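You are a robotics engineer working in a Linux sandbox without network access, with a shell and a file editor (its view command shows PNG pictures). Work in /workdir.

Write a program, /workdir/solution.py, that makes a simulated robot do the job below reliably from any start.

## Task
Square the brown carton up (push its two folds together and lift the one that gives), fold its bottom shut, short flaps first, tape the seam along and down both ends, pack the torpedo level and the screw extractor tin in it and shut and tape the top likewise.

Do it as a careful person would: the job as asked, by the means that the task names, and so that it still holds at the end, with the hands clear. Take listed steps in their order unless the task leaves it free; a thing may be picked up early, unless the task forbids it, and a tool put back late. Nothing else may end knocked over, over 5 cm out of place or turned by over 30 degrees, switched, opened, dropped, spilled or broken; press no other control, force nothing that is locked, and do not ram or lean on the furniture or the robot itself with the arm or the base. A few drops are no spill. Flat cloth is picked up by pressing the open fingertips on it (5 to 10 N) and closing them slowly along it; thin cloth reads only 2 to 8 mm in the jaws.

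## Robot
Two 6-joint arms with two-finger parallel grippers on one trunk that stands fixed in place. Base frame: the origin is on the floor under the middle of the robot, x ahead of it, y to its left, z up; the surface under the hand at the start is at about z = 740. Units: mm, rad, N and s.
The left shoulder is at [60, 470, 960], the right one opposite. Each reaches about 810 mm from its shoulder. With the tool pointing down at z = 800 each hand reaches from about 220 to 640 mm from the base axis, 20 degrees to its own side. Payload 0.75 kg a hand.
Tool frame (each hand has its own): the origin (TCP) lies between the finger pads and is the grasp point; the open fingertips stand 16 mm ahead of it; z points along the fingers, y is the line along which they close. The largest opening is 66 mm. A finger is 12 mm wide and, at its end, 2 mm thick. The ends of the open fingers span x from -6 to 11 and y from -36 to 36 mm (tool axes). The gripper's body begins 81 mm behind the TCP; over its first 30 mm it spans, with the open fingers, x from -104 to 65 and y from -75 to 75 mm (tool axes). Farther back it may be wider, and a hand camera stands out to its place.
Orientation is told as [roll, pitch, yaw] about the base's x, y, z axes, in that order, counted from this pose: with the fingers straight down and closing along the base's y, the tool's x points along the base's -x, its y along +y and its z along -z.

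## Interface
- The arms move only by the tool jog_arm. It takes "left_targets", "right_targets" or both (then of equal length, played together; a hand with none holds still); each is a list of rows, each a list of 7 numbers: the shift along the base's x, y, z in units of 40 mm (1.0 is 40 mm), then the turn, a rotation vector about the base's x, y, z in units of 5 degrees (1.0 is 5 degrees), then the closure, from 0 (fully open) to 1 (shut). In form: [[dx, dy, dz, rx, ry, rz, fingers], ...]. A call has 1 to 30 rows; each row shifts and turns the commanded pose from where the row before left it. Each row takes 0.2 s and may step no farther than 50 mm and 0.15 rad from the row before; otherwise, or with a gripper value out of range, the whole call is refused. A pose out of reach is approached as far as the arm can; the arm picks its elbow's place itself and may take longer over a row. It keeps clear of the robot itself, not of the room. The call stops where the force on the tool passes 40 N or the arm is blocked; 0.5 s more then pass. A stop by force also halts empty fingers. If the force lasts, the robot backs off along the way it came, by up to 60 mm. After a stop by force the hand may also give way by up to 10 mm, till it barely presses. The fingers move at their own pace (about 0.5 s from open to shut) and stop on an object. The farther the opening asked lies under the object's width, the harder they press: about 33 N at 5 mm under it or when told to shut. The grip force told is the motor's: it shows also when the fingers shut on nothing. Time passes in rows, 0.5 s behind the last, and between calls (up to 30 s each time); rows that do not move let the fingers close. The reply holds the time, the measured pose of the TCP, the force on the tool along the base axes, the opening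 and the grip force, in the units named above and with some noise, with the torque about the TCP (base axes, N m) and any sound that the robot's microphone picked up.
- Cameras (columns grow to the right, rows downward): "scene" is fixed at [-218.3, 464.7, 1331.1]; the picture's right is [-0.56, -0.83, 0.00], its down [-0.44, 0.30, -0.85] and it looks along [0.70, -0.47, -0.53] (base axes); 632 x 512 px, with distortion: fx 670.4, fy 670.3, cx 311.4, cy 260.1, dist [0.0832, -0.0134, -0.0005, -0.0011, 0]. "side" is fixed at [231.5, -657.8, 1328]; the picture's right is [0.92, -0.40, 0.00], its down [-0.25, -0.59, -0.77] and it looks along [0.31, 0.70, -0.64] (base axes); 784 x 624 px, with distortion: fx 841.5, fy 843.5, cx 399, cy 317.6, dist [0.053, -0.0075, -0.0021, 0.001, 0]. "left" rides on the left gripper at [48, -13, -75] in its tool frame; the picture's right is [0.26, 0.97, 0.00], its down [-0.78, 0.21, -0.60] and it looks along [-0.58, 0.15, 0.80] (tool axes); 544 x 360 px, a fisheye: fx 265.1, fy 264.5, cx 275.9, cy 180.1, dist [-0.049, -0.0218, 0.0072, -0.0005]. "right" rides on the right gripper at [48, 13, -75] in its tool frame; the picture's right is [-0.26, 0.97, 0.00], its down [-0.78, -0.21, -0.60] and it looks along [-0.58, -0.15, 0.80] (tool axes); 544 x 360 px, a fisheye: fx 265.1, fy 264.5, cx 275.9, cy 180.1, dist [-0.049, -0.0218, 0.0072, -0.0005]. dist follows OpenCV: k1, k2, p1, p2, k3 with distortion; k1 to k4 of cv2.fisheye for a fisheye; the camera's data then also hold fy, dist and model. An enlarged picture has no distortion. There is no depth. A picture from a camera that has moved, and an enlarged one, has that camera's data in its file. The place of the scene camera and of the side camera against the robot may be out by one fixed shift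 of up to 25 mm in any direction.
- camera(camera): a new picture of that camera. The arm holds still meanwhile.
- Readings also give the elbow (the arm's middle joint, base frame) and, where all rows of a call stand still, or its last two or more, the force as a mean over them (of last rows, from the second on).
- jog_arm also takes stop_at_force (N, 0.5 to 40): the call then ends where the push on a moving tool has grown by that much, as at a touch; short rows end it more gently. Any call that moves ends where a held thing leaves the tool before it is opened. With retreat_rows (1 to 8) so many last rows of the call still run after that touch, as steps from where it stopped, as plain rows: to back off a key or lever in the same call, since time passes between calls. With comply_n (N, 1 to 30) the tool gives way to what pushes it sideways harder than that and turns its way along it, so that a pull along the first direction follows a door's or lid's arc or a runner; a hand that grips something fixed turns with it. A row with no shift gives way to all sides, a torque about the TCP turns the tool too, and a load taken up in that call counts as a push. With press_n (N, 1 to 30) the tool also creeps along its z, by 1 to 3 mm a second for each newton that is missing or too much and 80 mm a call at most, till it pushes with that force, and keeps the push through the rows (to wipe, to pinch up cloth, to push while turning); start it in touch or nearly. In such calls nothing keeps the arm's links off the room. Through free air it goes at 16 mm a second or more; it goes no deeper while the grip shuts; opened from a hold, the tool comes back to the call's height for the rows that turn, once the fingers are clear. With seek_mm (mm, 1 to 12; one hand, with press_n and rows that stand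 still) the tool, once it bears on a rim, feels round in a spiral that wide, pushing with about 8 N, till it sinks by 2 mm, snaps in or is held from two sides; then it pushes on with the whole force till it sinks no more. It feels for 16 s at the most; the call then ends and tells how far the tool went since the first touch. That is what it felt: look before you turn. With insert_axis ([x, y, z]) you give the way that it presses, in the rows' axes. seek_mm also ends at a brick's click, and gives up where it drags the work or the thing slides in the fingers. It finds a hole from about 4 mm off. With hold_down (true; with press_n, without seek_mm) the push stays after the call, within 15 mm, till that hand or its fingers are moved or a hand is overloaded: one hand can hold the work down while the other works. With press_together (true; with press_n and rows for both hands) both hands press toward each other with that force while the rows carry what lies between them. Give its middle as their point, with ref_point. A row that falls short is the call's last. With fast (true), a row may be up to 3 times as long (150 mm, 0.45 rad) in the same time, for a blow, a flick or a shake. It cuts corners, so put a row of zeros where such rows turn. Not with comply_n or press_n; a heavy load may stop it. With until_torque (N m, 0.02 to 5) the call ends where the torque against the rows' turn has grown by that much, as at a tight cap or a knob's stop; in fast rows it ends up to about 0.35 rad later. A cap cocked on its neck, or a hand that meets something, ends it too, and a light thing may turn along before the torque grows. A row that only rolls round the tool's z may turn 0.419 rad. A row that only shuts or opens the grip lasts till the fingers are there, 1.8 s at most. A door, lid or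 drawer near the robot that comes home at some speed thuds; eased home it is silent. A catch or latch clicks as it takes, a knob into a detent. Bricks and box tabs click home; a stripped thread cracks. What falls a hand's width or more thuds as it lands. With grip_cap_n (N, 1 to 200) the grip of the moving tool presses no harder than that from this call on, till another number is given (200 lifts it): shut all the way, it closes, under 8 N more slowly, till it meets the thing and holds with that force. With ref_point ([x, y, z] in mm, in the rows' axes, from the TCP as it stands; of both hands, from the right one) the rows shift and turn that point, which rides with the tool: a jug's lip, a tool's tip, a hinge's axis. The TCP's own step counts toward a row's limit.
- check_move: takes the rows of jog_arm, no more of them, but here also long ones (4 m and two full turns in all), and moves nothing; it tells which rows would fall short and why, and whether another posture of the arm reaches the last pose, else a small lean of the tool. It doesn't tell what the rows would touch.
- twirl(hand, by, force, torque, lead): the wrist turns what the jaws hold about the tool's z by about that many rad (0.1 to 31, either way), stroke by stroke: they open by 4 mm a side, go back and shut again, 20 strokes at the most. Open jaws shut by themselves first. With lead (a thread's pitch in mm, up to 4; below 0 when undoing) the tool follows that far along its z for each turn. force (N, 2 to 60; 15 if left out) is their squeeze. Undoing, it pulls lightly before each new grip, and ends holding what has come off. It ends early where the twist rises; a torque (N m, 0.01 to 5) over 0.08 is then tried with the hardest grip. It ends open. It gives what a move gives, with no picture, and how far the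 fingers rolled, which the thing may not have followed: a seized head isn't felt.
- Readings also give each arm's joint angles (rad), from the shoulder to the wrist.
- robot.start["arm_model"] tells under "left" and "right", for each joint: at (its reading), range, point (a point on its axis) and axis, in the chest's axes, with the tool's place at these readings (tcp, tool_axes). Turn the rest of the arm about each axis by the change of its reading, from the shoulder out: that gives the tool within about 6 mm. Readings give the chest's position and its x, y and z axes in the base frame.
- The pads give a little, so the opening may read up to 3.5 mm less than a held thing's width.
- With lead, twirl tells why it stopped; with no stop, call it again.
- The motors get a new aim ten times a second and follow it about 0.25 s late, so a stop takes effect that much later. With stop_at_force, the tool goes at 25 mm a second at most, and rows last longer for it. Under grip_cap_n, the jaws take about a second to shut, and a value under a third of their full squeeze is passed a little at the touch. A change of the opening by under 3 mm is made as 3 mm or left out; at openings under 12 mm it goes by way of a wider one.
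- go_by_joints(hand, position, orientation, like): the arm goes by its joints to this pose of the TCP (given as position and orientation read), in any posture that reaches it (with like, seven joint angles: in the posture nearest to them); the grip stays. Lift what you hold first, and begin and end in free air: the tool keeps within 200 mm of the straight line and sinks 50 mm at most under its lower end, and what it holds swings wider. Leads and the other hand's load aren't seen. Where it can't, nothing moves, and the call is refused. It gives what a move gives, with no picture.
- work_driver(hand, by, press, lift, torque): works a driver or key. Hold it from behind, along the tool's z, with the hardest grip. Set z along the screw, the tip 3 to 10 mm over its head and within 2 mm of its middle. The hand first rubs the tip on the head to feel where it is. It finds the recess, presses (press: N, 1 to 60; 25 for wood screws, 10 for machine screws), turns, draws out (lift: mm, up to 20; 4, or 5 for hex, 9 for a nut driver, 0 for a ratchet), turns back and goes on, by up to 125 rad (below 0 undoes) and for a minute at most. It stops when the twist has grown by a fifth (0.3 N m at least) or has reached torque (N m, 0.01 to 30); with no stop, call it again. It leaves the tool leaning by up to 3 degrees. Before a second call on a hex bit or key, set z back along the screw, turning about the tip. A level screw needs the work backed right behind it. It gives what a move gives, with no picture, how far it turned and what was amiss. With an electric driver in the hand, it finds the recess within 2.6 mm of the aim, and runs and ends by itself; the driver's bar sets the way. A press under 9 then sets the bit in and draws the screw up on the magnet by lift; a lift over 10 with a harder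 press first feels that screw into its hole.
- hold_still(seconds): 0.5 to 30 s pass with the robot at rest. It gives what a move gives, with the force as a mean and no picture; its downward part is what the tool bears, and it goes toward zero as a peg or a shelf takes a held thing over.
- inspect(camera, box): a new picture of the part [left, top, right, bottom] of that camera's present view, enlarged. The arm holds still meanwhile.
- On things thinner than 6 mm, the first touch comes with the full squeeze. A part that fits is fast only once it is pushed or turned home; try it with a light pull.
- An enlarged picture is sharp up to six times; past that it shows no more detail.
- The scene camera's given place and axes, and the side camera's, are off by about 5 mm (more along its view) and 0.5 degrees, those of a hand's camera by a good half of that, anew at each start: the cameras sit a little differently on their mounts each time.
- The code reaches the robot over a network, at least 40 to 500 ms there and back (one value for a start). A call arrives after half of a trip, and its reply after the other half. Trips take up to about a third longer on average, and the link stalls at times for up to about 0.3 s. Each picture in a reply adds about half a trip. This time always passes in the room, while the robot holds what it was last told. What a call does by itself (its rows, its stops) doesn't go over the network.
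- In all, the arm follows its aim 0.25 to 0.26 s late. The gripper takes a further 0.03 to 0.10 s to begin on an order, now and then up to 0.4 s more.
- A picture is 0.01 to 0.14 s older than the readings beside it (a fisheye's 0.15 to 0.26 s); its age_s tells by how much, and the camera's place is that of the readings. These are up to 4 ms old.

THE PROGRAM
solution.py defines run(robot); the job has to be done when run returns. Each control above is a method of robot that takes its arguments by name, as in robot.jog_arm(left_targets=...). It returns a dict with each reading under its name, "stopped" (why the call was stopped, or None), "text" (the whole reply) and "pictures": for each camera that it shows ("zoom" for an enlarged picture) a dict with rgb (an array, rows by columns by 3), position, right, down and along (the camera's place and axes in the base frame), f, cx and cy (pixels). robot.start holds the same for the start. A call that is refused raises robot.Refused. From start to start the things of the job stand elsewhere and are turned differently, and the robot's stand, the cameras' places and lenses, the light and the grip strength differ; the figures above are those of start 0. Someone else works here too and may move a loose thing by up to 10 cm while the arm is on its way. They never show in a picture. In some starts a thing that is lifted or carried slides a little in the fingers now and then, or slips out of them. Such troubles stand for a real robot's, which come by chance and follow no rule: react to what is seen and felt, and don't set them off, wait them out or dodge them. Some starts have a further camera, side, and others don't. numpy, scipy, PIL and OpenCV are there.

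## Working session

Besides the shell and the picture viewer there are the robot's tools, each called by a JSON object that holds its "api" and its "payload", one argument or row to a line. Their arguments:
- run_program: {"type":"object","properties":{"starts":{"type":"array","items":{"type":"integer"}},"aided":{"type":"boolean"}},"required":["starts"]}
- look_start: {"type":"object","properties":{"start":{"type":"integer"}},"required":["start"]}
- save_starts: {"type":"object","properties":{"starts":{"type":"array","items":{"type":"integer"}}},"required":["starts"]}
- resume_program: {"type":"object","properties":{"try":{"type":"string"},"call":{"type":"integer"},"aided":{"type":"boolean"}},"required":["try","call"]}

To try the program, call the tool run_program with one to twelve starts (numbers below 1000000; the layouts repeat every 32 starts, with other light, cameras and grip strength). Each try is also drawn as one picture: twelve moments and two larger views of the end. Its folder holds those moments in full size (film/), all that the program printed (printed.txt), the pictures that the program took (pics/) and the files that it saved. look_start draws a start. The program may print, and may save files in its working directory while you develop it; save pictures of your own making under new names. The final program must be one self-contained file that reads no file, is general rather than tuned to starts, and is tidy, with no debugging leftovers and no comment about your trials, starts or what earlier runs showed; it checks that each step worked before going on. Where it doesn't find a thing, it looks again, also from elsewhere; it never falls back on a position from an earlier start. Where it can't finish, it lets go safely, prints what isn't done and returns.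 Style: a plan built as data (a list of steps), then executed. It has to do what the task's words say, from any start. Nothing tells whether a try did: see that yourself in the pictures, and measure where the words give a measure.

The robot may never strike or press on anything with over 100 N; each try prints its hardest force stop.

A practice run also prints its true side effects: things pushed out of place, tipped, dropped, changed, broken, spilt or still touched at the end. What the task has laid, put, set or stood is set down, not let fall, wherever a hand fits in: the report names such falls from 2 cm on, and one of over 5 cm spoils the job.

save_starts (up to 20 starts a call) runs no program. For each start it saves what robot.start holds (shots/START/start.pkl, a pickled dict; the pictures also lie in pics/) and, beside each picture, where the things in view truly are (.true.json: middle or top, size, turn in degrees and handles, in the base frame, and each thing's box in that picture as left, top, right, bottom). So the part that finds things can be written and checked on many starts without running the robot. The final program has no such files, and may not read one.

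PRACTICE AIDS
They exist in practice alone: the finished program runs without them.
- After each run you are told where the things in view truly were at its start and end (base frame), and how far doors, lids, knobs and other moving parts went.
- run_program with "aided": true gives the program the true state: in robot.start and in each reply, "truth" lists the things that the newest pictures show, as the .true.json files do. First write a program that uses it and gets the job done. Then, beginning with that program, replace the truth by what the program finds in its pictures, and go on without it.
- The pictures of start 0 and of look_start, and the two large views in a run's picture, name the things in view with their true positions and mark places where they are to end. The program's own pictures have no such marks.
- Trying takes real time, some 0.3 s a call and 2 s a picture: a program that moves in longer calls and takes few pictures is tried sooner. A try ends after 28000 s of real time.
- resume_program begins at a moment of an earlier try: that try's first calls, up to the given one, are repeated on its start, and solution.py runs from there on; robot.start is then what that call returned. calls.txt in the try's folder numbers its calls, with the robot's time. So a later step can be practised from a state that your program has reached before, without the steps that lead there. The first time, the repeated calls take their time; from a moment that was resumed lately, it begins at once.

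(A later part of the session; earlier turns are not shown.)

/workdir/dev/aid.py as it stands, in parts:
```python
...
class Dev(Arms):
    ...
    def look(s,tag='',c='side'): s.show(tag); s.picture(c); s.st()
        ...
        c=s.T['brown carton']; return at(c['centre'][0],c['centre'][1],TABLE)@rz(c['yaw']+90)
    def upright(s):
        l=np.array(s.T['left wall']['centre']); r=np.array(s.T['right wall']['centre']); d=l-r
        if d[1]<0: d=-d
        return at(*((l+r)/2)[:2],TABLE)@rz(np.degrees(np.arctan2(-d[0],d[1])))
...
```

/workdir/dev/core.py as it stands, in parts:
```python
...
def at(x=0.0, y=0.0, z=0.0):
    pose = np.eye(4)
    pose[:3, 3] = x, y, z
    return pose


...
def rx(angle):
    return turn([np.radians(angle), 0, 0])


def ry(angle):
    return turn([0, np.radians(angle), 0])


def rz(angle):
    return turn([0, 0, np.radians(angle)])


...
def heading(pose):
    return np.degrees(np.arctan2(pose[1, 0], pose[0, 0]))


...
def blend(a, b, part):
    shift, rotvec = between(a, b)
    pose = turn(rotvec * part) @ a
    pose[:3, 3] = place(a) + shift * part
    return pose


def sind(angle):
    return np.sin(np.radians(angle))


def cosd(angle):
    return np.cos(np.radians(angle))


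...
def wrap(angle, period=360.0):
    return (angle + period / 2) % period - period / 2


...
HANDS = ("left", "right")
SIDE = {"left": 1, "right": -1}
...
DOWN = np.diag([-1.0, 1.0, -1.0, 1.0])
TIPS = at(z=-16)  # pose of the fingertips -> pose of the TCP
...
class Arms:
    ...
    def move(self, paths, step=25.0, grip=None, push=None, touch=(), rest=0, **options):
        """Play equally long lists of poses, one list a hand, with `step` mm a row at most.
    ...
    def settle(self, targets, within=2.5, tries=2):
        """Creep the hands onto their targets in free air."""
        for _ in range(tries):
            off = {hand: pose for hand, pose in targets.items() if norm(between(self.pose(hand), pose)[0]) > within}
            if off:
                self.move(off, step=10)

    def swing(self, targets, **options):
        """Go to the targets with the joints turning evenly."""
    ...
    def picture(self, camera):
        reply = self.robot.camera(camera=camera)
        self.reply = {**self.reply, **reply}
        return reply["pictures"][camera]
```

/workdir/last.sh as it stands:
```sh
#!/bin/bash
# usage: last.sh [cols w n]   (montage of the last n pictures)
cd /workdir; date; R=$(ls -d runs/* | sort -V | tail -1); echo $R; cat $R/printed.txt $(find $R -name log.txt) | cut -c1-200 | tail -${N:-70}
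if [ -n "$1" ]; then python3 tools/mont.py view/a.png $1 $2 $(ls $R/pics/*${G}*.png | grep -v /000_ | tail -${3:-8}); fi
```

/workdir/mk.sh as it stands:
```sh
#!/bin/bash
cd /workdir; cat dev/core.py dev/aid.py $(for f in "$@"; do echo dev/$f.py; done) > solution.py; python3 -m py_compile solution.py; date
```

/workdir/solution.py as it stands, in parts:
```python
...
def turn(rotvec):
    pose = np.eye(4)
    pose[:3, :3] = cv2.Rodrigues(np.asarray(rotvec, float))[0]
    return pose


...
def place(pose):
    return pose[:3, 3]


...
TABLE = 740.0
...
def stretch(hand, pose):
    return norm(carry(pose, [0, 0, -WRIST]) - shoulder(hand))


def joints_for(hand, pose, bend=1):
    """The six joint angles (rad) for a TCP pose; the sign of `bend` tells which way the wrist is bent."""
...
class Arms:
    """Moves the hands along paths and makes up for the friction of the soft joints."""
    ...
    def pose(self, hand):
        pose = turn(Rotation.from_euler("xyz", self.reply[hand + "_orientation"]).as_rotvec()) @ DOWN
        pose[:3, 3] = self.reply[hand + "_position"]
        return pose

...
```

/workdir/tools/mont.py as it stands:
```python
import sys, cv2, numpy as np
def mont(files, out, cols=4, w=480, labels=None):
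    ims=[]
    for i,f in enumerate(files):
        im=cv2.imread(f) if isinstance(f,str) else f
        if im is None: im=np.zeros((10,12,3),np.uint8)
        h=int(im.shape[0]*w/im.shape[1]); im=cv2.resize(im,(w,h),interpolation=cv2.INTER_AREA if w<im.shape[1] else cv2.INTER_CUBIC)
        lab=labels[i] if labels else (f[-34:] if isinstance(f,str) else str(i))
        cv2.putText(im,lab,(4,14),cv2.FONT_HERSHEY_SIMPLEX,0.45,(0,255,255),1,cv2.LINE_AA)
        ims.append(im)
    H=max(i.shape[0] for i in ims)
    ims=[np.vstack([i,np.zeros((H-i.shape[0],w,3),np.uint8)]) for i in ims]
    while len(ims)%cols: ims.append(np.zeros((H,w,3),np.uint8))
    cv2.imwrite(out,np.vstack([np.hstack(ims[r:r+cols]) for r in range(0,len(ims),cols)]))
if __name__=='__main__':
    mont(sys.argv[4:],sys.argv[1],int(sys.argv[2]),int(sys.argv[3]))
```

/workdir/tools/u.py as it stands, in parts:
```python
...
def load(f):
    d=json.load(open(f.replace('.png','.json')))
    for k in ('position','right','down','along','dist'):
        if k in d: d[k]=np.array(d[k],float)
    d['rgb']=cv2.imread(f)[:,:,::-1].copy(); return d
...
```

```bash
cd /workdir && cat > dev/x2.py <<'E'
LEVEL=rx(-90)@rz(-90)@DOWN
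def aim_in(h,dip,roll):
    "tool points in from this hand's end; roll 0: the D405 is up, roll 90: it is on the far side"
    s=SIDE[h]
    return rx(s*dip)@ry(roll)@rz(0 if s>0 else 180)@LEVEL
def prong(h,U,x,d,z,dip,roll,w):
    "lower fingertip at x, d inside the end, height z; roll: the upper finger leans to the far side"
    R=aim_in(h,dip,90+roll); n=R[:3,1]*np.sign(R[2,1])
    return U@at(x,SIDE[h]*(122-d),z)@at(*(n*w/2))@R@TIPS
def poke(h,U,x,d,z,dip=45,roll=0):
    return U@at(x,SIDE[h]*(122-d),z)@aim_in(h,dip,roll)@TIPS
def longs(b,U,zh):
    U=U@at(z=zh)
    def fork(hs,L,**kw): return b.move({h:[prong(h,U,-57,d,z,30,r,w) for d,z,r,w in L] for h in hs},grip=1-L[-1][3]/66,**kw)
    def arc(h,f,d,a,r=60,down=0): return poke(h,U,f*(85-r*sind(a)+6*cosd(a)),d,4+r*cosd(a)+4*sind(a)-down)
    T={h:prong(h,U,-57,-45,50,30,-40,66) for h in HANDS}
    b.swing(T,grip=0); b.settle(T)
    fork(HANDS,[(30,48,-40,66),(35,20,-40,66),(35,-8,-40,66)],step=10,touch=HANDS,rest=1); b.look('pinned')
    fork(HANDS,[(35,-8,-10,66)],step=10,touch=HANDS)
    fork(HANDS,[(35,-8,15,52)],step=10,touch=HANDS); b.look('rolled')
    def leave(h):
        fork([h],[(35,8,-15,66)],step=10,touch=[h]); fork([h],[(-45,60,-15,66)],step=20)
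    leave('right'); b.look('right left')
    b.move({'right':[poke('right',U,-50,0,100),poke('right',U,-50,35,75)]},grip=1)
    b.move({'right':arc('right',-1,35,55)},step=8,touch=['right']); b.look('taken')
    leave('left'); b.look('left left')
    b.move({'right':[arc('right',-1,35,70),arc('right',-1,35,90),arc('right',-1,35,90,down=18)]},step=8,touch=['right']); b.look('near flat')
    b.move({'left':[poke('left',U,60,-20,125),poke('left',U,115,100,115),arc('left',1,110,-20,68)]},grip=1); b.look('behind')
    b.move({'left':[arc('left',1,110,a,68) for a in range(0,91,15)]+[arc('left',1,110,90,66,12)]},step=10,touch=['left']); b.look('far flat')
    b.move({'left':[arc('left',1,110,45,68),poke('left',U,45,60,110),poke('left',U,0,-60,110)],'right':[arc('right',-1,35,45),poke('right',U,-45,10,110),poke('right',U,0,-60,110)]},step=15); b.look('off')
def clamp(h,M,gap):
    return M@at(y=SIDE[h]*(123.5+gap))@aim_in(h,0,0)@TIPS
def shift(b,M0,M1):
    def both(L,**kw): return b.move({h:[clamp(h,*l) for l in L] for h in HANDS},**kw)
    b.swing({h:clamp(h,M0,45) for h in HANDS},grip=0)
    both([(M0,20)]); b.settle({h:clamp(h,M0,20) for h in HANDS})
    both([(M0,-10)],step=8,touch=HANDS); b.look('squeeze')
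    both([(at(z=10)@blend(M0,M1,t),-10) for t in np.linspace(0,1,8)]+[(M1,-10)],step=15,touch=HANDS); b.look('shifted')
    both([(M1,40)],step=10); b.look('clear')
E
cat > dev/x3.py <<'E'
def main(b):
    b.picture('side'); U=b.upright()
    b.move({h:at(0,SIDE[h]*110,20)@b.aim[h] for h in HANDS})
    longs(b,U,183); U=b.upright()
    shift(b,U@at(z=140),at(390,-90,880)@rz(20))
    b.picture('scene')
E
./mk.sh x2 x3
```

```text
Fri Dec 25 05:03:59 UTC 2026
```

{"api": "resume_program", "payload": {
  "try": "020_start19",
  "call": 75,
  "aided": true
}}

```text
start 19: the program ran to its end; ended at 191 s after 38 calls; force stops 0; side effects: none; picture: runs/035_start19/film.png
truly, at the start (base frame, mm): brown carton middle [356.0, -142.0, 742.0], turned -91.0 degrees; torpedo level middle [343.0, 150.0, 759.0], turned -143.0 degrees; brown carton inside top [311.0, -141.0, 828.0], turned -91.0 degrees; screw extractor tin middle [520.0, 143.0, 755.0], turned -100.0 degrees; brown carton left wall middle [357.0, -106.0, 749.0], turned to 2.0 degrees (shut 90.0, open 0.0); brown carton left bottom flap middle [267.0, -105.0, 749.0], turned to 0.0 degrees (shut 90.0, open 0.0); brown carton front bottom flap middle [262.0, -140.0, 742.0], turned to 0.0 degrees (shut 90.0, open 0.0); brown carton left top flap middle [447.0, -108.0, 749.0], turned to 0.0 degrees (shut 90.0, open 0.0); brown carton front top flap middle [450.0, -143.0, 742.0], turned to 0.0 degrees (shut 90.0, open 0.0); brown carton back wall middle [353.0, -311.0, 752.0], turned to 178.0 degrees (shut 90.0, open 0.0); brown carton back bottom flap middle [259.0, -310.0, 752.0], turned to 0.0 degrees (shut 90.0, open 0.0); brown carton back top flap middle [447.0, -313.0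, 752.0], turned to 0.0 degrees (shut 90.0, open 0.0); brown carton right wall middle [352.0, -347.0, 745.0], turned to 2.0 degrees (shut 90.0, open 0.0); brown carton right bottom flap middle [263.0, -345.0, 745.0], turned to -0.0 degrees (shut 90.0, open 0.0); brown carton right top flap middle [442.0, -348.0, 745.0], turned to -0.0 degrees (shut 90.0, open 0.0)
truly, at the end (base frame, mm): brown carton middle [314.0, -121.0, 876.0], turned -69.0 degrees; torpedo level middle [337.0, 166.0, 759.0], turned -148.0 degrees; brown carton inside top [395.0, -91.0, 921.0], turned -69.0 degrees; screw extractor tin middle [520.0, 143.0, 755.0], turned -100.0 degrees; brown carton right wall middle [439.0, -207.0, 876.0], turned to 88.1 degrees (shut 90.0, open 0.0); brown carton left wall middle [353.0, 21.0, 876.0], turned to 88.1 degrees (shut 90.0, open 0.0); brown carton left top flap middle [353.0, 21.0, 787.0], turned to -0.0 degrees (shut 90.0, open 0.0); brown carton right bottom flap middle [425.0, -167.0, 932.0], turned to 78.3 degrees (shut 90.0, open 0.0); brown carton left bottom flap middle [367.0, -20.0, 925.0], turned to 87.6 degrees (shut 90.0, open 0.0); brown carton right top flap middle [439.0, -207.0, 787.0], turned to -0.0 degrees (shut 90.0, open 0.0); brown carton back wall middle [478.0, -65.0, 876.0], turned to 91.9 degrees (shut 90.0, open 0.0); brown carton front bottom flap middle [328.0, -116.0, 968.0], turned to 20.5 degrees (shut 90.0, open 0.0); brown carton back bottom flap middle [479.0, -65.0, 970.0], turned to -0.4 degrees (shut 90.0, open 0.0); brown carton front top flap middle [314.0, -121.0, 783.0], turned to 0.4 degrees (shut 90.0, open 0.0); brown carton back top flap middle [478.0, -65.0, 783.0], turned to 0.9 degrees (shut 90.0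, open 0.0); leaflet middle [717.0, -166.0, 873.0], turned -95.0 degrees
truly, parts that move: brown carton left wall turns from 90 (shut) to 0 (open) degrees: 2 at the start, 2 to 89.3 on the way, 88.1 at the end; brown carton left bottom flap turns from 90 (shut) to 0 (open) degrees: 0 at the start, 0 to 98.1 on the way, 87.6 at the end; brown carton front bottom flap turns from 90 (shut) to 0 (open) degrees: 0 at the start, 0 to 47.3 on the way, 20.5 at the end; brown carton left top flap turns from 90 (shut) to 0 (open) degrees: 0 at the start, 0 to 0 on the way, -0 at the end; brown carton front top flap turns from 90 (shut) to 0 (open) degrees: 0 at the start, -1.4 to 1.7 on the way, 0.4 at the end; brown carton back wall turns from 90 (shut) to 0 (open) degrees: 178 at the start, 90.7 to 178 on the way, 91.9 at the end; brown carton back bottom flap turns from 90 (shut) to 0 (open) degrees: 0 at the start, -0.4 to 0 on the way, -0.4 at the end; brown carton back top flap turns from 90 (shut) to 0 (open) degrees: 0 at the start, -0.3 to 1.7 on the way, 0.9 at the end
```

```bash
cd /workdir && ./last.sh 4 390 12; tail -2 $(ls -d runs/* | sort -V | tail -1)/calls.txt
```

```text
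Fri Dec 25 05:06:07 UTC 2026
runs/035_start19
pinned t=141/11 | l (351 -43 960) e (1 1 15) (-1 -2 0) F (3 0 14) w 65.2 | r (349 -219 955) e (2 1 10) (1 -2 0) F (2 -5 18) w 65.0 
   carton (343 -131 876) yaw -91.0 tilt 90 wall 89.3 bottom LRFB 98 96 2 0 top LRFB 0 0 0 2
rolled t=146/20 | l (380 -45 956) e (2 -1 11) (0 -7 -2) F (-6 4 5) w 51.5 | r (372 -215 952) e (-4 5 8) (0 -4 3) F (-12 0 9) w 51.8 
   carton (342 -132 876) yaw -91.0 tilt 90 wall 89.3 bottom LRFB 98 94 47 0 top LRFB 0 0 0 1
right left t=150/27 | l (376 -48 958) e (-2 -4 13) (-1 -3 0) F (-6 4 7) w 52.1 | r (360 -297 1019) e (1 0 0) (0 0 0) F (0 1 -8) w 65.5 
   carton (349 -138 876) yaw -84.0 tilt 90 wall 87.7 bottom LRFB 96 85 45 0 top LRFB 0 0 0 0
taken t=156/35 | l (377 -48 958) e (-1 -4 13) (-1 -2 0) F (-4 2 7) w 52.1 | r (385 -231 976) e (-2 0 0) (0 0 1) F (2 0 7) w 0.0 
   carton (349 -138 876) yaw -84.0 tilt 90 wall 87.7 bottom LRFB 96 85 45 0 top LRFB 0 0 0 1
left left t=160/42 | l (365 31 1015) e (1 -2 -4) (0 0 0) F (10 -9 -2) w 66.1 | r (385 -231 974) e (-2 0 -2) (0 0 0) F (0 -1 4) w 0.0 
   carton (361 -134 876) yaw -79.0 tilt 90 wall 87.7 bottom LRFB 98 79 23 0 top LRFB 0 0 -1 1
near flat t=163/46 | l (365 32 1015) e (1 -1 -4) (0 0 0) F (8 -9 -3) w 66.1 | r (399 -231 923) e (-2 0 -1) (0 0 0) F (2 0 7) w 0.0 
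   carton (384 -132 876) yaw -75.0 tilt 90 wall 87.7 bottom LRFB 98 79 23 0 top LRFB 0 0 -1 2
   WARN {'left beyond': 98}
behind t=168/51 | l (478 -52 982) e (-64 59 -19) (0 1 -2) F (2 0 5) w 0.0 | r (398 -232 921) e (-2 -1 -3) (0 0 0) F (1 -2 4) w 0.0 
   carton (384 -132 876) yaw -75.0 tilt 90 wall 87.7 bottom LRFB 98 78 23 0 top LRFB 0 0 -1 2
   WARN {'left beyond': 74}
far flat t=173/58 | l (446 -101 970) e (-1 9 39) (-3 1 2) F (-8 16 24) w 0.0 | r (398 -232 920) e (-2 -1 -4) (0 1 0) F (0 -1 4) w 0.0 
   carton (384 -146 876) yaw -72.0 tilt 90 wall 87.6 bottom LRFB 88 79 25 0 top LRFB 0 0 1 0
   WARN {'left beyond': 35}
off t=178/65 | l (431 59 1037) e (1 -1 -7) (1 1 0) F (15 -11 3) w 0.0 | r (426 -324 1043) e (2 2 -1) (1 0 0) F (-12 2 -4) w 0.0 
   carton (379 -134 876) yaw -75.0 tilt 90 wall 87.7 bottom LRFB 88 79 23 0 top LRFB 0 0 1 1
squeeze t=186/75 | l (433 14 879) e (3 4 -1) (0 0 1) F (-14 20 8) w 66.1 | r (503 -252 881) e (6 -13 1) (0 0 -1) F (20 -11 -10) w 65.8 
   carton (386 -142 877) yaw -75.0 tilt 90 wall 88.1 bottom LRFB 88 78 21 0 top LRFB 0 0 0 1
shifted t=189/80 | l (350 34 879) e (4 3 -1) (0 0 1) F (-6 13 6) w 66.1 | r (445 -223 890) e (11 -11 10) (0 -2 -2) F (1 -12 5) w 65.8 
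   carton (317 -124 880) yaw -69.0 tilt 90 wall 88.2 bottom LRFB 88 78 20 0 top LRFB 0 0 0 1
   WARN {'left limit': '(45 35 133 155 78 -175)'}
clear t=191/84 | l (330 78 877) e (2 -1 -3) (1 1 1) F (5 -7 -10) w 66.1 | r (455 -259 888) e (4 0 8) (0 -2 0) F (-13 0 5) w 66.1 
   carton (314 -121 876) yaw -69.0 tilt 90 wall 88.1 bottom LRFB 88 78 20 0 top LRFB 0 0 0 1
112 191.1 s camera
113 191.3 s camera
```

View /workdir/view/a.png

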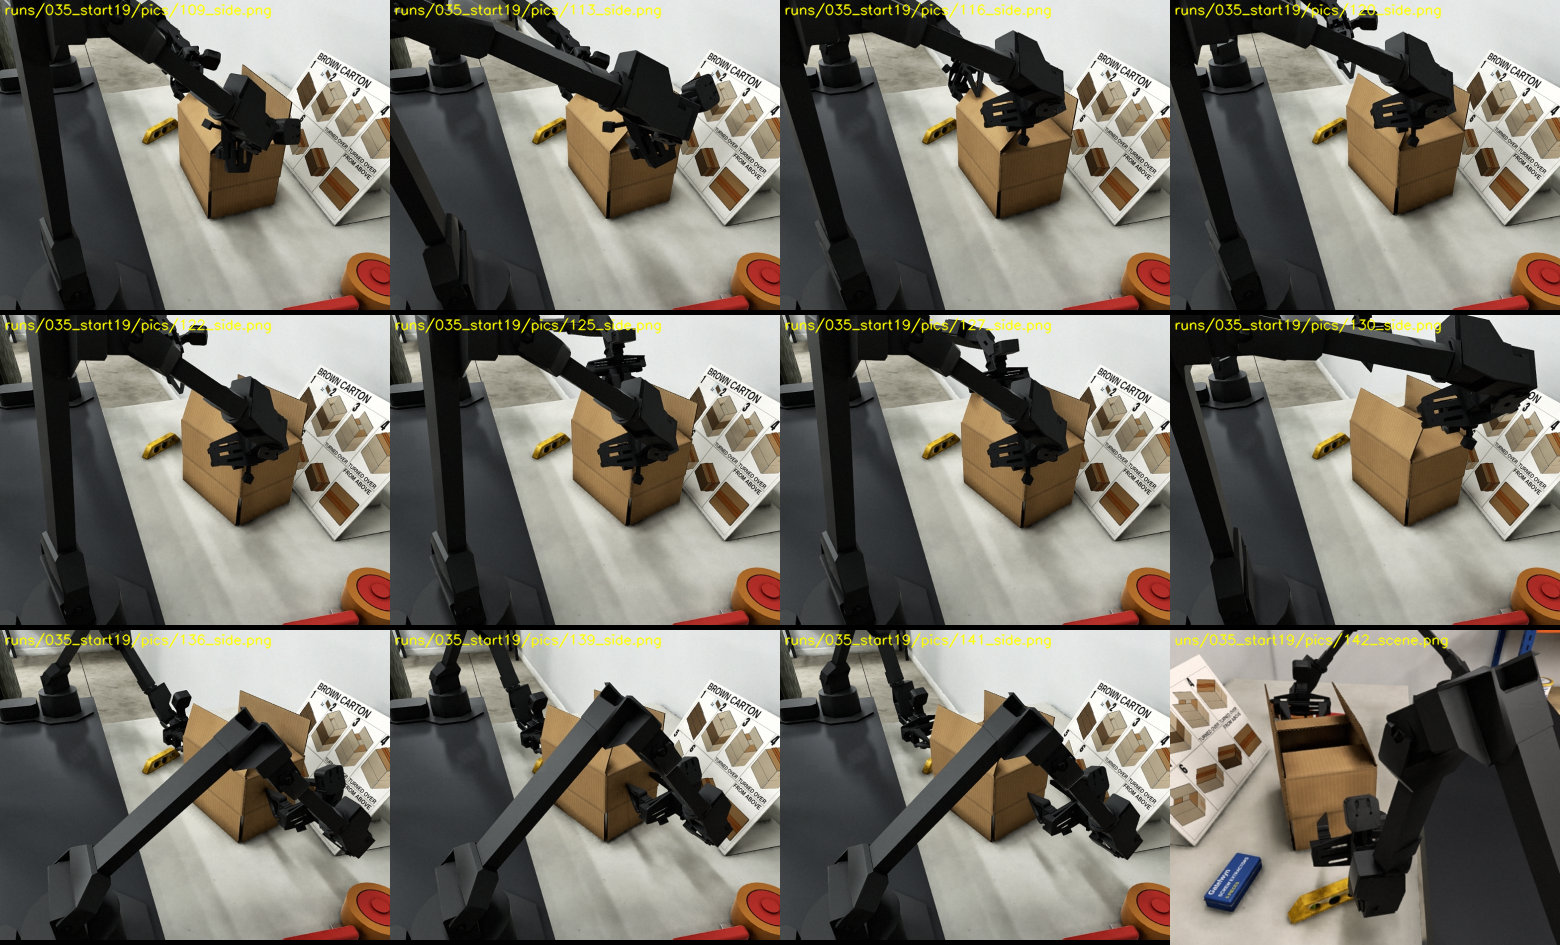

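```bash
cd /workdir && cat > tools/fake.py <<'E'
"""Offline kinematic dry run: python3 tools/fake.py [x y yaw]  (runs main() of solution.py on an ideal robot)"""
import sys, pickle, builtins
src=open('/workdir/solution.py').read()
exec(src)
print=builtins.print
class Fake:
    def __init__(s,start=19):
        s.start=pickle.load(open(f'/workdir/shots/{start}/start.pkl','rb')); s.r={k:v for k,v in s.start.items() if k!='pictures'}
        a=Arms(s); s.P={h:a.pose(h) for h in HANDS}; s.Q={h:[] for h in HANDS}; s.n=0
    def jog_arm(s,**kw):
        for h in HANDS:
            for row in kw.get(h+'_targets',[]):
                P=turn(np.radians(np.array(row[3:6])*5))@s.P[h]; P[:3,3]=place(s.P[h])+np.array(row[:3])*40; s.P[h]=P
                q=joints_for(h,P,s.r[h+'_joint angles'][5]); s.Q[h].append([*np.degrees(q),stretch(h,P)])
                s.r={**s.r,h+'_position':place(P).copy(),h+'_orientation':Rotation.from_matrix((P@DOWN)[:3,:3]).as_euler('xyz'),h+'_joint angles':np.insert(q,2,0),h+'_width':66*(1-row[6])}
        s.r['time_s']+=0.2*len(kw.get('left_targets',kw.get('right_targets')))+0.7; s.r['text']=''; s.r['stopped']=None
        return s.r
    def camera(s,camera): return {**s.r,'pictures':{camera:None},'truth':[]}
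class Dry(Dev):
    U=at(*map(float,(sys.argv[1:3] or (415,-26))),TABLE)@rz(float(sys.argv[3]) if len(sys.argv)>3 else 0)
    def show(s,tag='',*a):
        o='%-10s t=%3d'%(tag,s.reply['time_s'])
        for h in HANDS:
            Q=np.array(s.robot.Q[h]); s.robot.Q[h]=[]
            o+=' | '+h[0]+(' '.join('%4d..%-4d'%(Q[:,i].min(),Q[:,i].max()) for i in (2,3,4,5,6)) if len(Q) else ' '*54)
        print(o)
    def st(s): pass
    def zoom(s,*a): pass
    def upright(s,nominal=None): return s.U if nominal is None else nominal
    def thing(s,n): return at(430,-580,TABLE)@rz(5)
    def need(s,ok): pass
    def now(s,n): return 90
FRICTION=FRICTION*0
main(Dry(Fake()))
E
sed -i 's/    def upright(s):/    def upright(s,nominal=None):/' dev/aid.py
cat > dev/x2.py <<'E'
LEVEL=rx(-90)@rz(-90)@DOWN
def aim_in(h,dip,roll):
    "tool points in from this hand's end; roll 0: the D405 is up, roll 90: it is on the far side"
    s=SIDE[h]
    return rx(s*dip)@ry(roll)@rz(0 if s>0 else 180)@LEVEL
def prong(h,U,x,d,z,dip,roll,w=0):
    "lower fingertip (upper for w<0) at x, d inside the end, height z; roll: the upper finger leans to the far side"
    R=aim_in(h,dip,90+roll); n=R[:3,1]*np.sign(R[2,1])
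    return U@at(x,SIDE[h]*(122-d),z)@at(*(n*w/2))@R@TIPS
def poke(h,U,x,d,z,dip=45,roll=0):
    return U@at(x,SIDE[h]*(122-d),z)@aim_in(h,dip,roll)@TIPS
def clamp(h,M,gap,shear=0,dip=20):
    return M@at(-SIDE[h]*122*sind(shear),SIDE[h]*(122*cosd(shear)+1.5+gap))@aim_in(h,dip,0)@TIPS
def shift(b,M0,M1,k0,k1):
    def both(L,**kw): return b.move({h:[clamp(h,*l) for l in L] for h in HANDS},**kw)
    b.swing({h:clamp(h,M0,45,k0) for h in HANDS},grip=0)
    both([(M0,20,k0)]); b.settle({h:clamp(h,M0,20,k0) for h in HANDS})
    both([(M0,-10,k0)],step=8,touch=HANDS); b.look('squeeze')
    both([(at(z=10)@blend(M0,M1,t),-10,k0+(k1-k0)*t) for t in np.linspace(0,1,8)],step=15,touch=HANDS); b.look('sheared')
    both([(at(z=10)@M1,-10,k1/3),(M1,-10,k1/3)],step=15,touch=HANDS); b.look('shifted')
    both([(M1,40)],step=10); b.look('clear')
def shorts(b,U,x=22):
    def both(L,**kw): return b.move({h:[prong(h,U,x,d,z,30,-20) for d,z in L] for h in HANDS},**kw)
    T={h:prong(h,U,x,-25,72,30,-20) for h in HANDS}
    b.swing(T,grip=1); b.settle(T)
    both([(-5,70),(18,62),(35,45)],step=10,touch=HANDS); b.look('half'); b.need(b.now('right bottom flap')>20)
    both([(42,20),(38,-6)],step=10,touch=HANDS)
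    b.move({'right':prong('right',U,x,35,-22,30,-20)},step=8,touch=['right']); b.look('pinned')
def longs(b,U):
    h='left'
    def fork(L,**kw): return b.move({h:[prong(h,U,*l) for l in L]},grip=1-abs(L[-1][5])/66,**kw)
    fork([(22,30,40,30,-20,0),(0,-35,65,30,-30,0)])
    fork([(-57,-40,55,30,-40,66)]); b.settle({h:prong(h,U,-57,-40,55,30,-40,66)})
    fork([(-57,22,45,30,-40,66),(-57,30,20,30,-40,66),(-57,30,-8,30,-40,66)],step=10,touch=[h]); b.look('forked')
    fork([(-57,30,-8,30,-10,66)],step=10,touch=[h])
    fork([(-57,30,-8,30,15,52)],step=10,touch=[h]); b.look('rolled')
    fork([(-44,48,34,45,5,-62)],step=8,touch=[h])
    fork([(-42,40,30,60,0,-66)],step=8,touch=[h]); b.look('slid')
    fork([(-34,40,15,60,0,-66),(-32,40,-16,60,0,-66)],step=8,touch=[h]); b.look('near flat')
    def arc(a,r=68,down=0): return poke('right',U,85-r*sind(a)+6*cosd(a),70,4+r*cosd(a)+4*sind(a)-down,40,30)
    b.move({'right':[prong('right',U,22,30,30,30,-20),poke('right',U,30,-35,75,35,45),poke('right',U,115,-30,75,40,30),arc(-20)]}); b.look('behind')
    b.move({'right':[arc(a) for a in range(0,76,15)]+[arc(90,60),arc(90,58,18)]},step=10,touch=['right']); b.look('far flat')
    fork([(-36,40,30,60,0,-66),(-45,30,85,55,-20,-66)],step=15)
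    b.move({h:[poke(h,U,-15,50,85,45,0)]})
    b.move({h:[poke(h,U,-15,50,45,45,0),poke(h,U,0,50,15,45,0),poke(h,U,0,50,-12,45,0)]},step=10,touch=[h]); b.look('both flat')
    b.move({'right':[poke('right',U,27,70,30,40,30),poke('right',U,27,-60,110,40,30)]}); b.look('off')
E
cat > dev/x3.py <<'E'
def main(b):
    b.picture('side'); U=b.upright(); k=(b.now('left wall') or 84)-90; b.st()
    M1=at(390,-90,740)@rz(20)
    shift(b,U@rz(-k)@at(z=140),M1@at(z=140),k,12); U=b.upright(M1)@at(z=183)
    shorts(b,U); U=b.upright(M1)@at(z=183)
    longs(b,U)
    b.picture('scene')
E
./mk.sh x2 x3; python3 tools/fake.py; rm -f log.txt; tail -3 runs/025_start19/log.txt; grep -n "" runs/025_start19/calls.txt | tail -1
```

```text
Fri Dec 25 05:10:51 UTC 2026
   TEXT ['']
   TEXT ['']
   TEXT ['']
squeeze    t= 10 | l  73..114     2..97     57..94   -140..53    376..519  | r  80..117     2..93     62..90   -142..44    362..498 
   TEXT ['']
sheared    t= 13 | l 109..123    96..155    38..57   -165..-136  338..397  | r  89..114    69..92     62..83   -138..-129  377..470 
   TEXT ['']
shifted    t= 15 | l 122..123   150..153    38..40   -164..-163  339..341  | r  91..94     69..69     82..83   -133..-130  454..462 
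   TEXT ['']
clear      t= 17 | l 124..132   148..151    40..45   -165..-164  297..334  | r  93..94     65..68     83..87   -134..-133  454..456 
   TEXT ['']
   TEXT ['']
half       t= 23 | l 106..131    84..143    18..43   -155..-25   302..408  | r  82..92     58..64     81..89   -127..-41   459..491 
   TEXT ['']
   TEXT ['']
pinned     t= 26 | l 106..108    93..114    18..19    -56..-35   399..408  | r  88..90     61..62     76..80    -51..-44   465..475 
   TEXT ['']
   TEXT ['']
   TEXT ['']
forked     t= 32 | l 108..123    86..147     5..18   -100..-35   339..402  | r                                                      
   TEXT ['']
   TEXT ['']
rolled     t= 37 | l 110..112   130..145     9..11    -95..-31   385..391  | r                                                      
   TEXT ['']
   TEXT ['']
slid       t= 40 | l  93..110     7..112     8..40    -14..74    392..457  | r                                                      
   TEXT ['']
near flat  t= 43 | l  93..96      8..10     33..39     70..74    445..456  | r                                                      
   TEXT ['']
behind     t= 46 | l                                                       | r  39..90     49..62     77..97    -64..-45   467..587 
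   TEXT ['']
far flat   t= 51 | l                                                       | r  49..87     50..54     70..86    -79..-59   476..572 
   TEXT ['']
   TEXT ['']
   TEXT ['']
both flat  t= 59 | l  88..97      8..35     19..41    -45..73    443..472  | r                                                      
   TEXT ['']
off        t= 61 | l                                                       | r  71..86     48..53     72..95    -77..-73   480..523 
   carton (332 -23 876) yaw -86.0 tilt 90 wall 83.4 bottom LRFB 0 0 0 0 top LRFB 0 0 -1 2
clear t=104/55 | l (424 198 1003) e (2 -1 1) (0 0 0) F (-2 -2 -7) w 66.1 | r (425 -239 1003) e (3 1 1) (0 0 0) F (-2 2 -7) w 66.1 
   carton (328 -22 876) yaw -86.0 tilt 90 wall 83.3 bottom LRFB 0 0 0 0 top LRFB 0 0 0 1
53:53 104.6 s camera
```

```bash
cd /workdir && sed -i "s/s.r\['text'\]=''/s.r['text']='time_s'/" tools/fake.py && cat > dev/x2.py <<'E'
LEVEL=rx(-90)@rz(-90)@DOWN
def aim_in(h,dip,roll,slew=0):
    "tool points in from this hand's end; roll 0: the D405 is up, roll 90: it is on the far side"
    s=SIDE[h]
    return rz(slew)@rx(s*dip)@ry(roll)@rz(0 if s>0 else 180)@LEVEL
def prong(h,U,x,d,z,dip,roll,w=0,slew=0):
    "lower fingertip (upper for w<0) at x, d inside the end, height z; roll: the upper finger leans to the far side"
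    R=aim_in(h,dip,90+roll,slew); n=R[:3,1]*np.sign(R[2,1])
    return U@at(x,SIDE[h]*(122-d),z)@at(*(n*w/2))@R@TIPS
def poke(h,U,x,d,z,dip=45,roll=0,slew=0,w=0):
    "far fingertip at x"
    R=aim_in(h,dip,roll,slew); n=-R[:3,1]*np.sign(R[0,1])
    return U@at(x,SIDE[h]*(122-d),z)@at(*(n*w/2))@R@TIPS
def clamp(h,M,gap,shear=0,dip=20):
    return M@at(-SIDE[h]*122*sind(shear),SIDE[h]*(122*cosd(shear)+1.5+gap))@aim_in(h,dip,0)@TIPS
def shift(b,M0,M1,k0,k1):
    def both(L,**kw): return b.move({h:[clamp(h,*l) for l in L] for h in HANDS},**kw)
    b.swing({h:clamp(h,M0,45,k0) for h in HANDS},grip=0)
    both([(M0,20,k0)]); b.settle({h:clamp(h,M0,20,k0) for h in HANDS})
    both([(M0,-10,k0)],step=8,touch=HANDS); b.look('squeeze')
    both([(at(z=10)@blend(M0,M1,t),-10,k0+(k1-k0)*t) for t in np.linspace(0,1,8)],step=15,touch=HANDS); b.look('sheared')
    both([(at(z=10)@M1,-10,k1/3),(M1,-10,k1/3)],step=15,touch=HANDS); b.look('shifted')
    both([(M1,40)],step=10); b.look('clear')
def shorts(b,U,x=24):
    def P(h,d,z): return prong(h,U,x,d,z,30,-20,slew={'left':-22,'right':-10}[h])
    def both(L,**kw): return b.move({h:[P(h,*l) for l in L] for h in HANDS},**kw)
    T={h:P(h,-25,72) for h in HANDS}
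    b.swing(T,grip=1); b.settle(T)
    both([(-5,70),(18,62),(35,45)],step=10,touch=HANDS); b.look('half'); b.need(b.now('right bottom flap')>20)
    both([(42,20),(38,-6)],step=10,touch=HANDS)
    b.move({'left':P('left',35,-22)},step=8,touch=['left']); b.look('pinned')
def longs(b,U):
    h='right'; g='left'
    def fork(L,**kw): return b.move({h:[prong(h,U,*l) for l in L]},grip=1-abs(L[-1][5])/66,**kw)
    fork([(22,30,40,30,-20,0),(0,-35,65,30,-30,0)])
    fork([(-57,-40,55,30,-40,66)]); b.settle({h:prong(h,U,-57,-40,55,30,-40,66)})
    fork([(-57,22,45,30,-40,66),(-57,30,20,30,-40,66),(-57,30,-8,30,-40,66)],step=10,touch=[h]); b.look('forked')
    fork([(-57,30,-8,30,-10,66)],step=10,touch=[h])
    fork([(-57,30,-8,30,15,52)],step=10,touch=[h]); b.look('rolled')
    fork([(-44,48,34,45,5,-62)],step=8,touch=[h])
    fork([(-42,40,30,60,0,-66)],step=8,touch=[h]); b.look('slid')
    fork([(-38,40,15,60,0,-66),(-40,40,-16,60,0,-66)],step=8,touch=[h]); b.look('near flat')
    def arc(a,r=68,down=0,roll=0,w=0): return poke(g,U,85-r*sind(a)+6*cosd(a),75,4+r*cosd(a)+4*sind(a)-down,42,roll,-22,w)
    b.move({g:[prong(g,U,24,30,30,30,-20,0,-22),poke(g,U,40,-45,75,35,45,-22),poke(g,U,125,-35,75,40,15,-22),arc(-22)]}); b.look('behind')
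    b.move({g:[arc(a) for a in range(0,76,15)]+[arc(90,60),arc(90,55,8,-20)]},step=10,touch=[g]); b.look('far flat')
    b.move({g:arc(90,55,8,-20,66)},step=10,touch=[g],grip=0)
    b.move({g:arc(90,55,16,0,66)},step=10,touch=[g]); b.look('both flat')
    fork([(-40,40,30,60,0,-66),(-45,-50,85,55,0,-66)],step=15); b.look('off')
E
cat > dev/x3.py <<'E'
def main(b):
    b.picture('side'); U=b.upright(); k=(b.now('left wall') or 84)-90; b.st()
    M1=at(390,-90,740)@rz(20)
    shift(b,U@rz(-k)@at(z=140),M1@at(z=140),k,12); U=b.upright(M1)@at(z=183)
    shorts(b,U); U=b.upright(M1)@at(z=183)
    longs(b,U)
    b.picture('scene')
E
./mk.sh x2 x3; python3 tools/fake.py; rm -f log.txt; python3 - <<'E'
import json,glob
E
grep -o "brown carton \(left\|right\) wall[^;]*" runs/025_start19/*.txt | head
```

```text
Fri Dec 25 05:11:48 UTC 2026
squeeze    t= 10 | l  73..114     2..97     57..94   -140..53    376..519  | r  80..117     2..93     62..90   -142..44    362..498 
sheared    t= 13 | l 109..123    96..155    38..57   -165..-136  338..397  | r  89..114    69..92     62..83   -138..-129  377..470 
shifted    t= 15 | l 122..123   150..153    38..40   -164..-163  339..341  | r  91..94     69..69     82..83   -133..-130  454..462 
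clear      t= 17 | l 124..132   148..151    40..45   -165..-164  297..334  | r  93..94     65..68     83..87   -134..-133  454..456 
half       t= 22 | l  95..130    72..142    44..48   -154..-28   306..449  | r  91..96     61..65     71..86   -127..-39   447..462 
pinned     t= 26 | l  95..98     75..84     42..44    -44..-31   437..449  | r  96..98     65..68     67..70    -49..-43   437..445 
forked     t= 32 | l                                                       | r  87..115    57..64     73..89    -76..-43   372..476 
rolled     t= 36 | l                                                       | r 108..115    63..64     73..74    -72..-19   374..399 
slid       t= 40 | l                                                       | r 100..108    32..61     68..73    -19..-8    402..431 
near flat  t= 42 | l                                                       | r 100..104    32..34     61..67    -13..-9    417..430 
behind     t= 46 | l  56..105    44..82     43..61    -71..-34   414..559  | r                                                      
far flat   t= 51 | l  58..79     43..51     43..60    -98..-68   501..556  | r                                                      
both flat  t= 55 | l  81..88     52..55     39..42   -102..-81   472..494  | r                                                      
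off        t= 57 | l                                                       | r  94..103    32..34     63..83    -17..-8    421..452 
```

```bash
cd /workdir && python3 - <<'E'
s=open('dev/aid.py').read()
s=s.replace("    def thing(s,n):","""    def skew(s):
        e=(s.T.get('left top flap') or s.T['right top flap'])['axis']
        return wrap(heading(s.upright())-np.degrees(np.arctan2(e[1],e[0])),180)
    def thing(s,n):""")
open('dev/aid.py','w').write(s)
s=open('tools/fake.py').read()
s=s.replace("    def need(","    def skew(s): return -6\n    def need(")
open('tools/fake.py','w').write(s)
E
cat > dev/x3.py <<'E'
def main(b):
    b.picture('side'); U=b.upright(); k=b.skew(); b.st(); print('skew',k)
    M1=at(390,-90,740)@rz(20)
    shift(b,U@rz(-k)@at(z=140),M1@at(z=140),k,-12*np.sign(k)); U=b.upright(M1)@at(z=183)
    shorts(b,U); U=b.upright(M1)@at(z=183)
    longs(b,U)
    b.picture('scene')
E
./mk.sh x2 x3
```

```text
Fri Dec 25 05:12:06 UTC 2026
```

{"api": "resume_program", "payload": {
  "try": "025_start19",
  "call": 53,
  "aided": true
}}

```text
start 19: the program ran to its end; ended at 130 s after 17 calls; force stops 0; side effects: pa carton left bottom is still touched; pa carton right bottom is still touched; picture: runs/036_start19/film.png
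truly, at the start (base frame, mm): brown carton middle [356.0, -142.0, 742.0], turned -91.0 degrees; torpedo level middle [343.0, 150.0, 759.0], turned -143.0 degrees; brown carton inside top [311.0, -141.0, 828.0], turned -91.0 degrees; screw extractor tin middle [520.0, 143.0, 755.0], turned -100.0 degrees; brown carton left wall middle [357.0, -106.0, 749.0], turned to 2.0 degrees (shut 90.0, open 0.0); brown carton left bottom flap middle [267.0, -105.0, 749.0], turned to 0.0 degrees (shut 90.0, open 0.0); brown carton front bottom flap middle [262.0, -140.0, 742.0], turned to 0.0 degrees (shut 90.0, open 0.0); brown carton left top flap middle [447.0, -108.0, 749.0], turned to 0.0 degrees (shut 90.0, open 0.0); brown carton front top flap middle [450.0, -143.0, 742.0], turned to 0.0 degrees (shut 90.0, open 0.0); brown carton back wall middle [353.0, -311.0, 752.0], turned to 178.0 degrees (shut 90.0, open 0.0); brown carton back bottom flap middle [259.0, -310.0, 752.0], turned to 0.0 degrees (shut 90.0, open 0.0); brown carton back top flap middle [447.0, -313.0, 752.0], turned to 0.0 degrees (shut 90.0, open 0.0); brown carton right wall middle [352.0, -347.0, 745.0], turned to 2.0 degrees (shut 90.0, open 0.0); brown carton right bottom flap middle [263.0, -345.0, 745.0], turned to -0.0 degrees (shut 90.0, open 0.0); brown carton right top flap middle [442.0, -348.0, 745.0], turned to -0.0 degrees (shut 90.0, open 0.0)
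truly, at the end (base frame, mm): brown carton middle [356.0, -117.0, 876.0], turned -18.0 degrees; torpedo level middle [300.0, 372.0, 759.0], turned -149.0 degrees; screw extractor tin middle [520.0, 143.0, 755.0], turned -100.0 degrees; brown carton right bottom flap middle [543.0, -108.0, 966.0], turned to 4.2 degrees (shut 90.0, open 0.0); brown carton left bottom flap middle [316.0, -36.0, 966.0], turned to 3.3 degrees (shut 90.0, open 0.0); brown carton left wall middle [314.0, -34.0, 876.0], turned to 47.7 degrees (shut 90.0, open 0.0); brown carton back bottom flap middle [504.0, -27.0, 970.0], turned to -1.2 degrees (shut 90.0, open 0.0); brown carton right wall middle [545.0, -110.0, 876.0], turned to 47.7 degrees (shut 90.0, open 0.0); brown carton front bottom flap middle [355.0, -117.0, 970.0], turned to -0.5 degrees (shut 90.0, open 0.0); brown carton back wall middle [504.0, -28.0, 876.0], turned to 132.3 degrees (shut 90.0, open 0.0); brown carton left top flap middle [314.0, -34.0, 787.0], turned to 0.0 degrees (shut 90.0, open 0.0); brown carton right top flap middle [545.0, -110.0, 787.0], turned to -0.0 degrees (shut 90.0, open 0.0); brown carton front top flap middle [356.0, -117.0, 783.0], turned to 0.3 degrees (shut 90.0, open 0.0); brown carton back top flap middle [504.0, -28.0, 783.0], turned to 0.6 degrees (shut 90.0, open 0.0); leaflet middle [717.0, -166.0, 873.0], turned -95.0 degrees; red tape gun middle [518.0, -537.0, 769.0], turned -8.0 degrees
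truly, parts that move: brown carton left wall turns from 90 (shut) to 0 (open) degrees: 2 at the start, 2 to 83.3 on the way, 47.7 at the end; brown carton left bottom flap turns from 90 (shut) to 0 (open) degrees: 0 at the start, 0 to 3.3 on the way, 3.3 at the end; brown carton front bottom flap turns from 90 (shut) to 0 (open) degrees: 0 at the start, -0.5 to 0.4 on the way, -0.5 at the end; brown carton left top flap turns from 90 (shut) to 0 (open) degrees: 0 at the start, 0 to 0 on the way, 0 at the end; brown carton front top flap turns from 90 (shut) to 0 (open) degrees: 0 at the start, 0 to 0.4 on the way, 0.3 at the end; brown carton back wall turns from 90 (shut) to 0 (open) degrees: 178 at the start, 96.7 to 178 on the way, 132.3 at the end; brown carton back bottom flap turns from 90 (shut) to 0 (open) degrees: 0 at the start, -1.2 to 0 on the way, -1.2 at the end; brown carton back top flap turns from 90 (shut) to 0 (open) degrees: 0 at the start, 0 to 0.6 on the way, 0.6 at the end
```

```bash
cd /workdir && ./last.sh 4 390 12; tail -2 $(ls -d runs/* | sort -V | tail -1)/calls.txt
```

```text
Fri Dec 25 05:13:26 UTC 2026
runs/036_start19
   carton (328 -22 876) yaw -86.0 tilt 90 wall 83.3 bottom LRFB 0 0 0 0 top LRFB 0 0 0 1
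skew 6.159751593132796
squeeze t=115/12 | l (409 102 886) e (0 1 0) (0 0 0) F (-10 6 4) w 66.1 | r (423 -156 884) e (1 -1 -1) (0 -1 0) F (-10 -5 4) w 66.1 
   carton (347 -27 876) yaw -72.0 tilt 90 wall 68.2 bottom LRFB 0 0 0 0 top LRFB 0 0 0 1
sheared t=118/17 | l (371 37 890) e (0 0 -5) (1 0 0) F (9 -6 -8) w 66.1 | r (413 -216 895) e (3 1 -1) (1 0 -1) F (-12 -2 3) w 66.1 
   carton (330 -114 876) yaw -50.0 tilt 90 wall 68.6 bottom LRFB 0 0 0 0 top LRFB 0 0 0 1
shifted t=120/21 | l (355 35 884) e (1 1 -1) (1 0 0) F (2 -2 5) w 66.1 | r (427 -212 885) e (1 1 0) (0 0 0) F (-13 -3 4) w 66.1 
   carton (330 -114 876) yaw -50.0 tilt 90 wall 68.6 bottom LRFB 0 0 0 0 top LRFB 0 0 0 1
clear t=122/24 | l (330 78 883) e (1 1 -2) (1 0 0) F (6 -9 -8) w 66.1 | r (453 -256 884) e (2 1 -1) (1 0 0) F (-14 0 3) w 66.1 
   carton (330 -114 876) yaw -50.0 tilt 90 wall 68.6 bottom LRFB 0 0 0 0 top LRFB 0 0 0 1
half t=130/35 | l (368 12 975) e (-2 1 -1) (0 0 0) F (-7 11 3) w 0.0 | r (494 -150 983) e (1 -2 7) (0 -1 0) F (24 6 0) w 0.0 
   carton (356 -117 876) yaw -18.0 tilt 90 wall 47.8 bottom LRFB 3 4 0 -1 top LRFB 0 0 0 1
ABORT
69 129.7 s jog_arm
70 129.9 s camera
```

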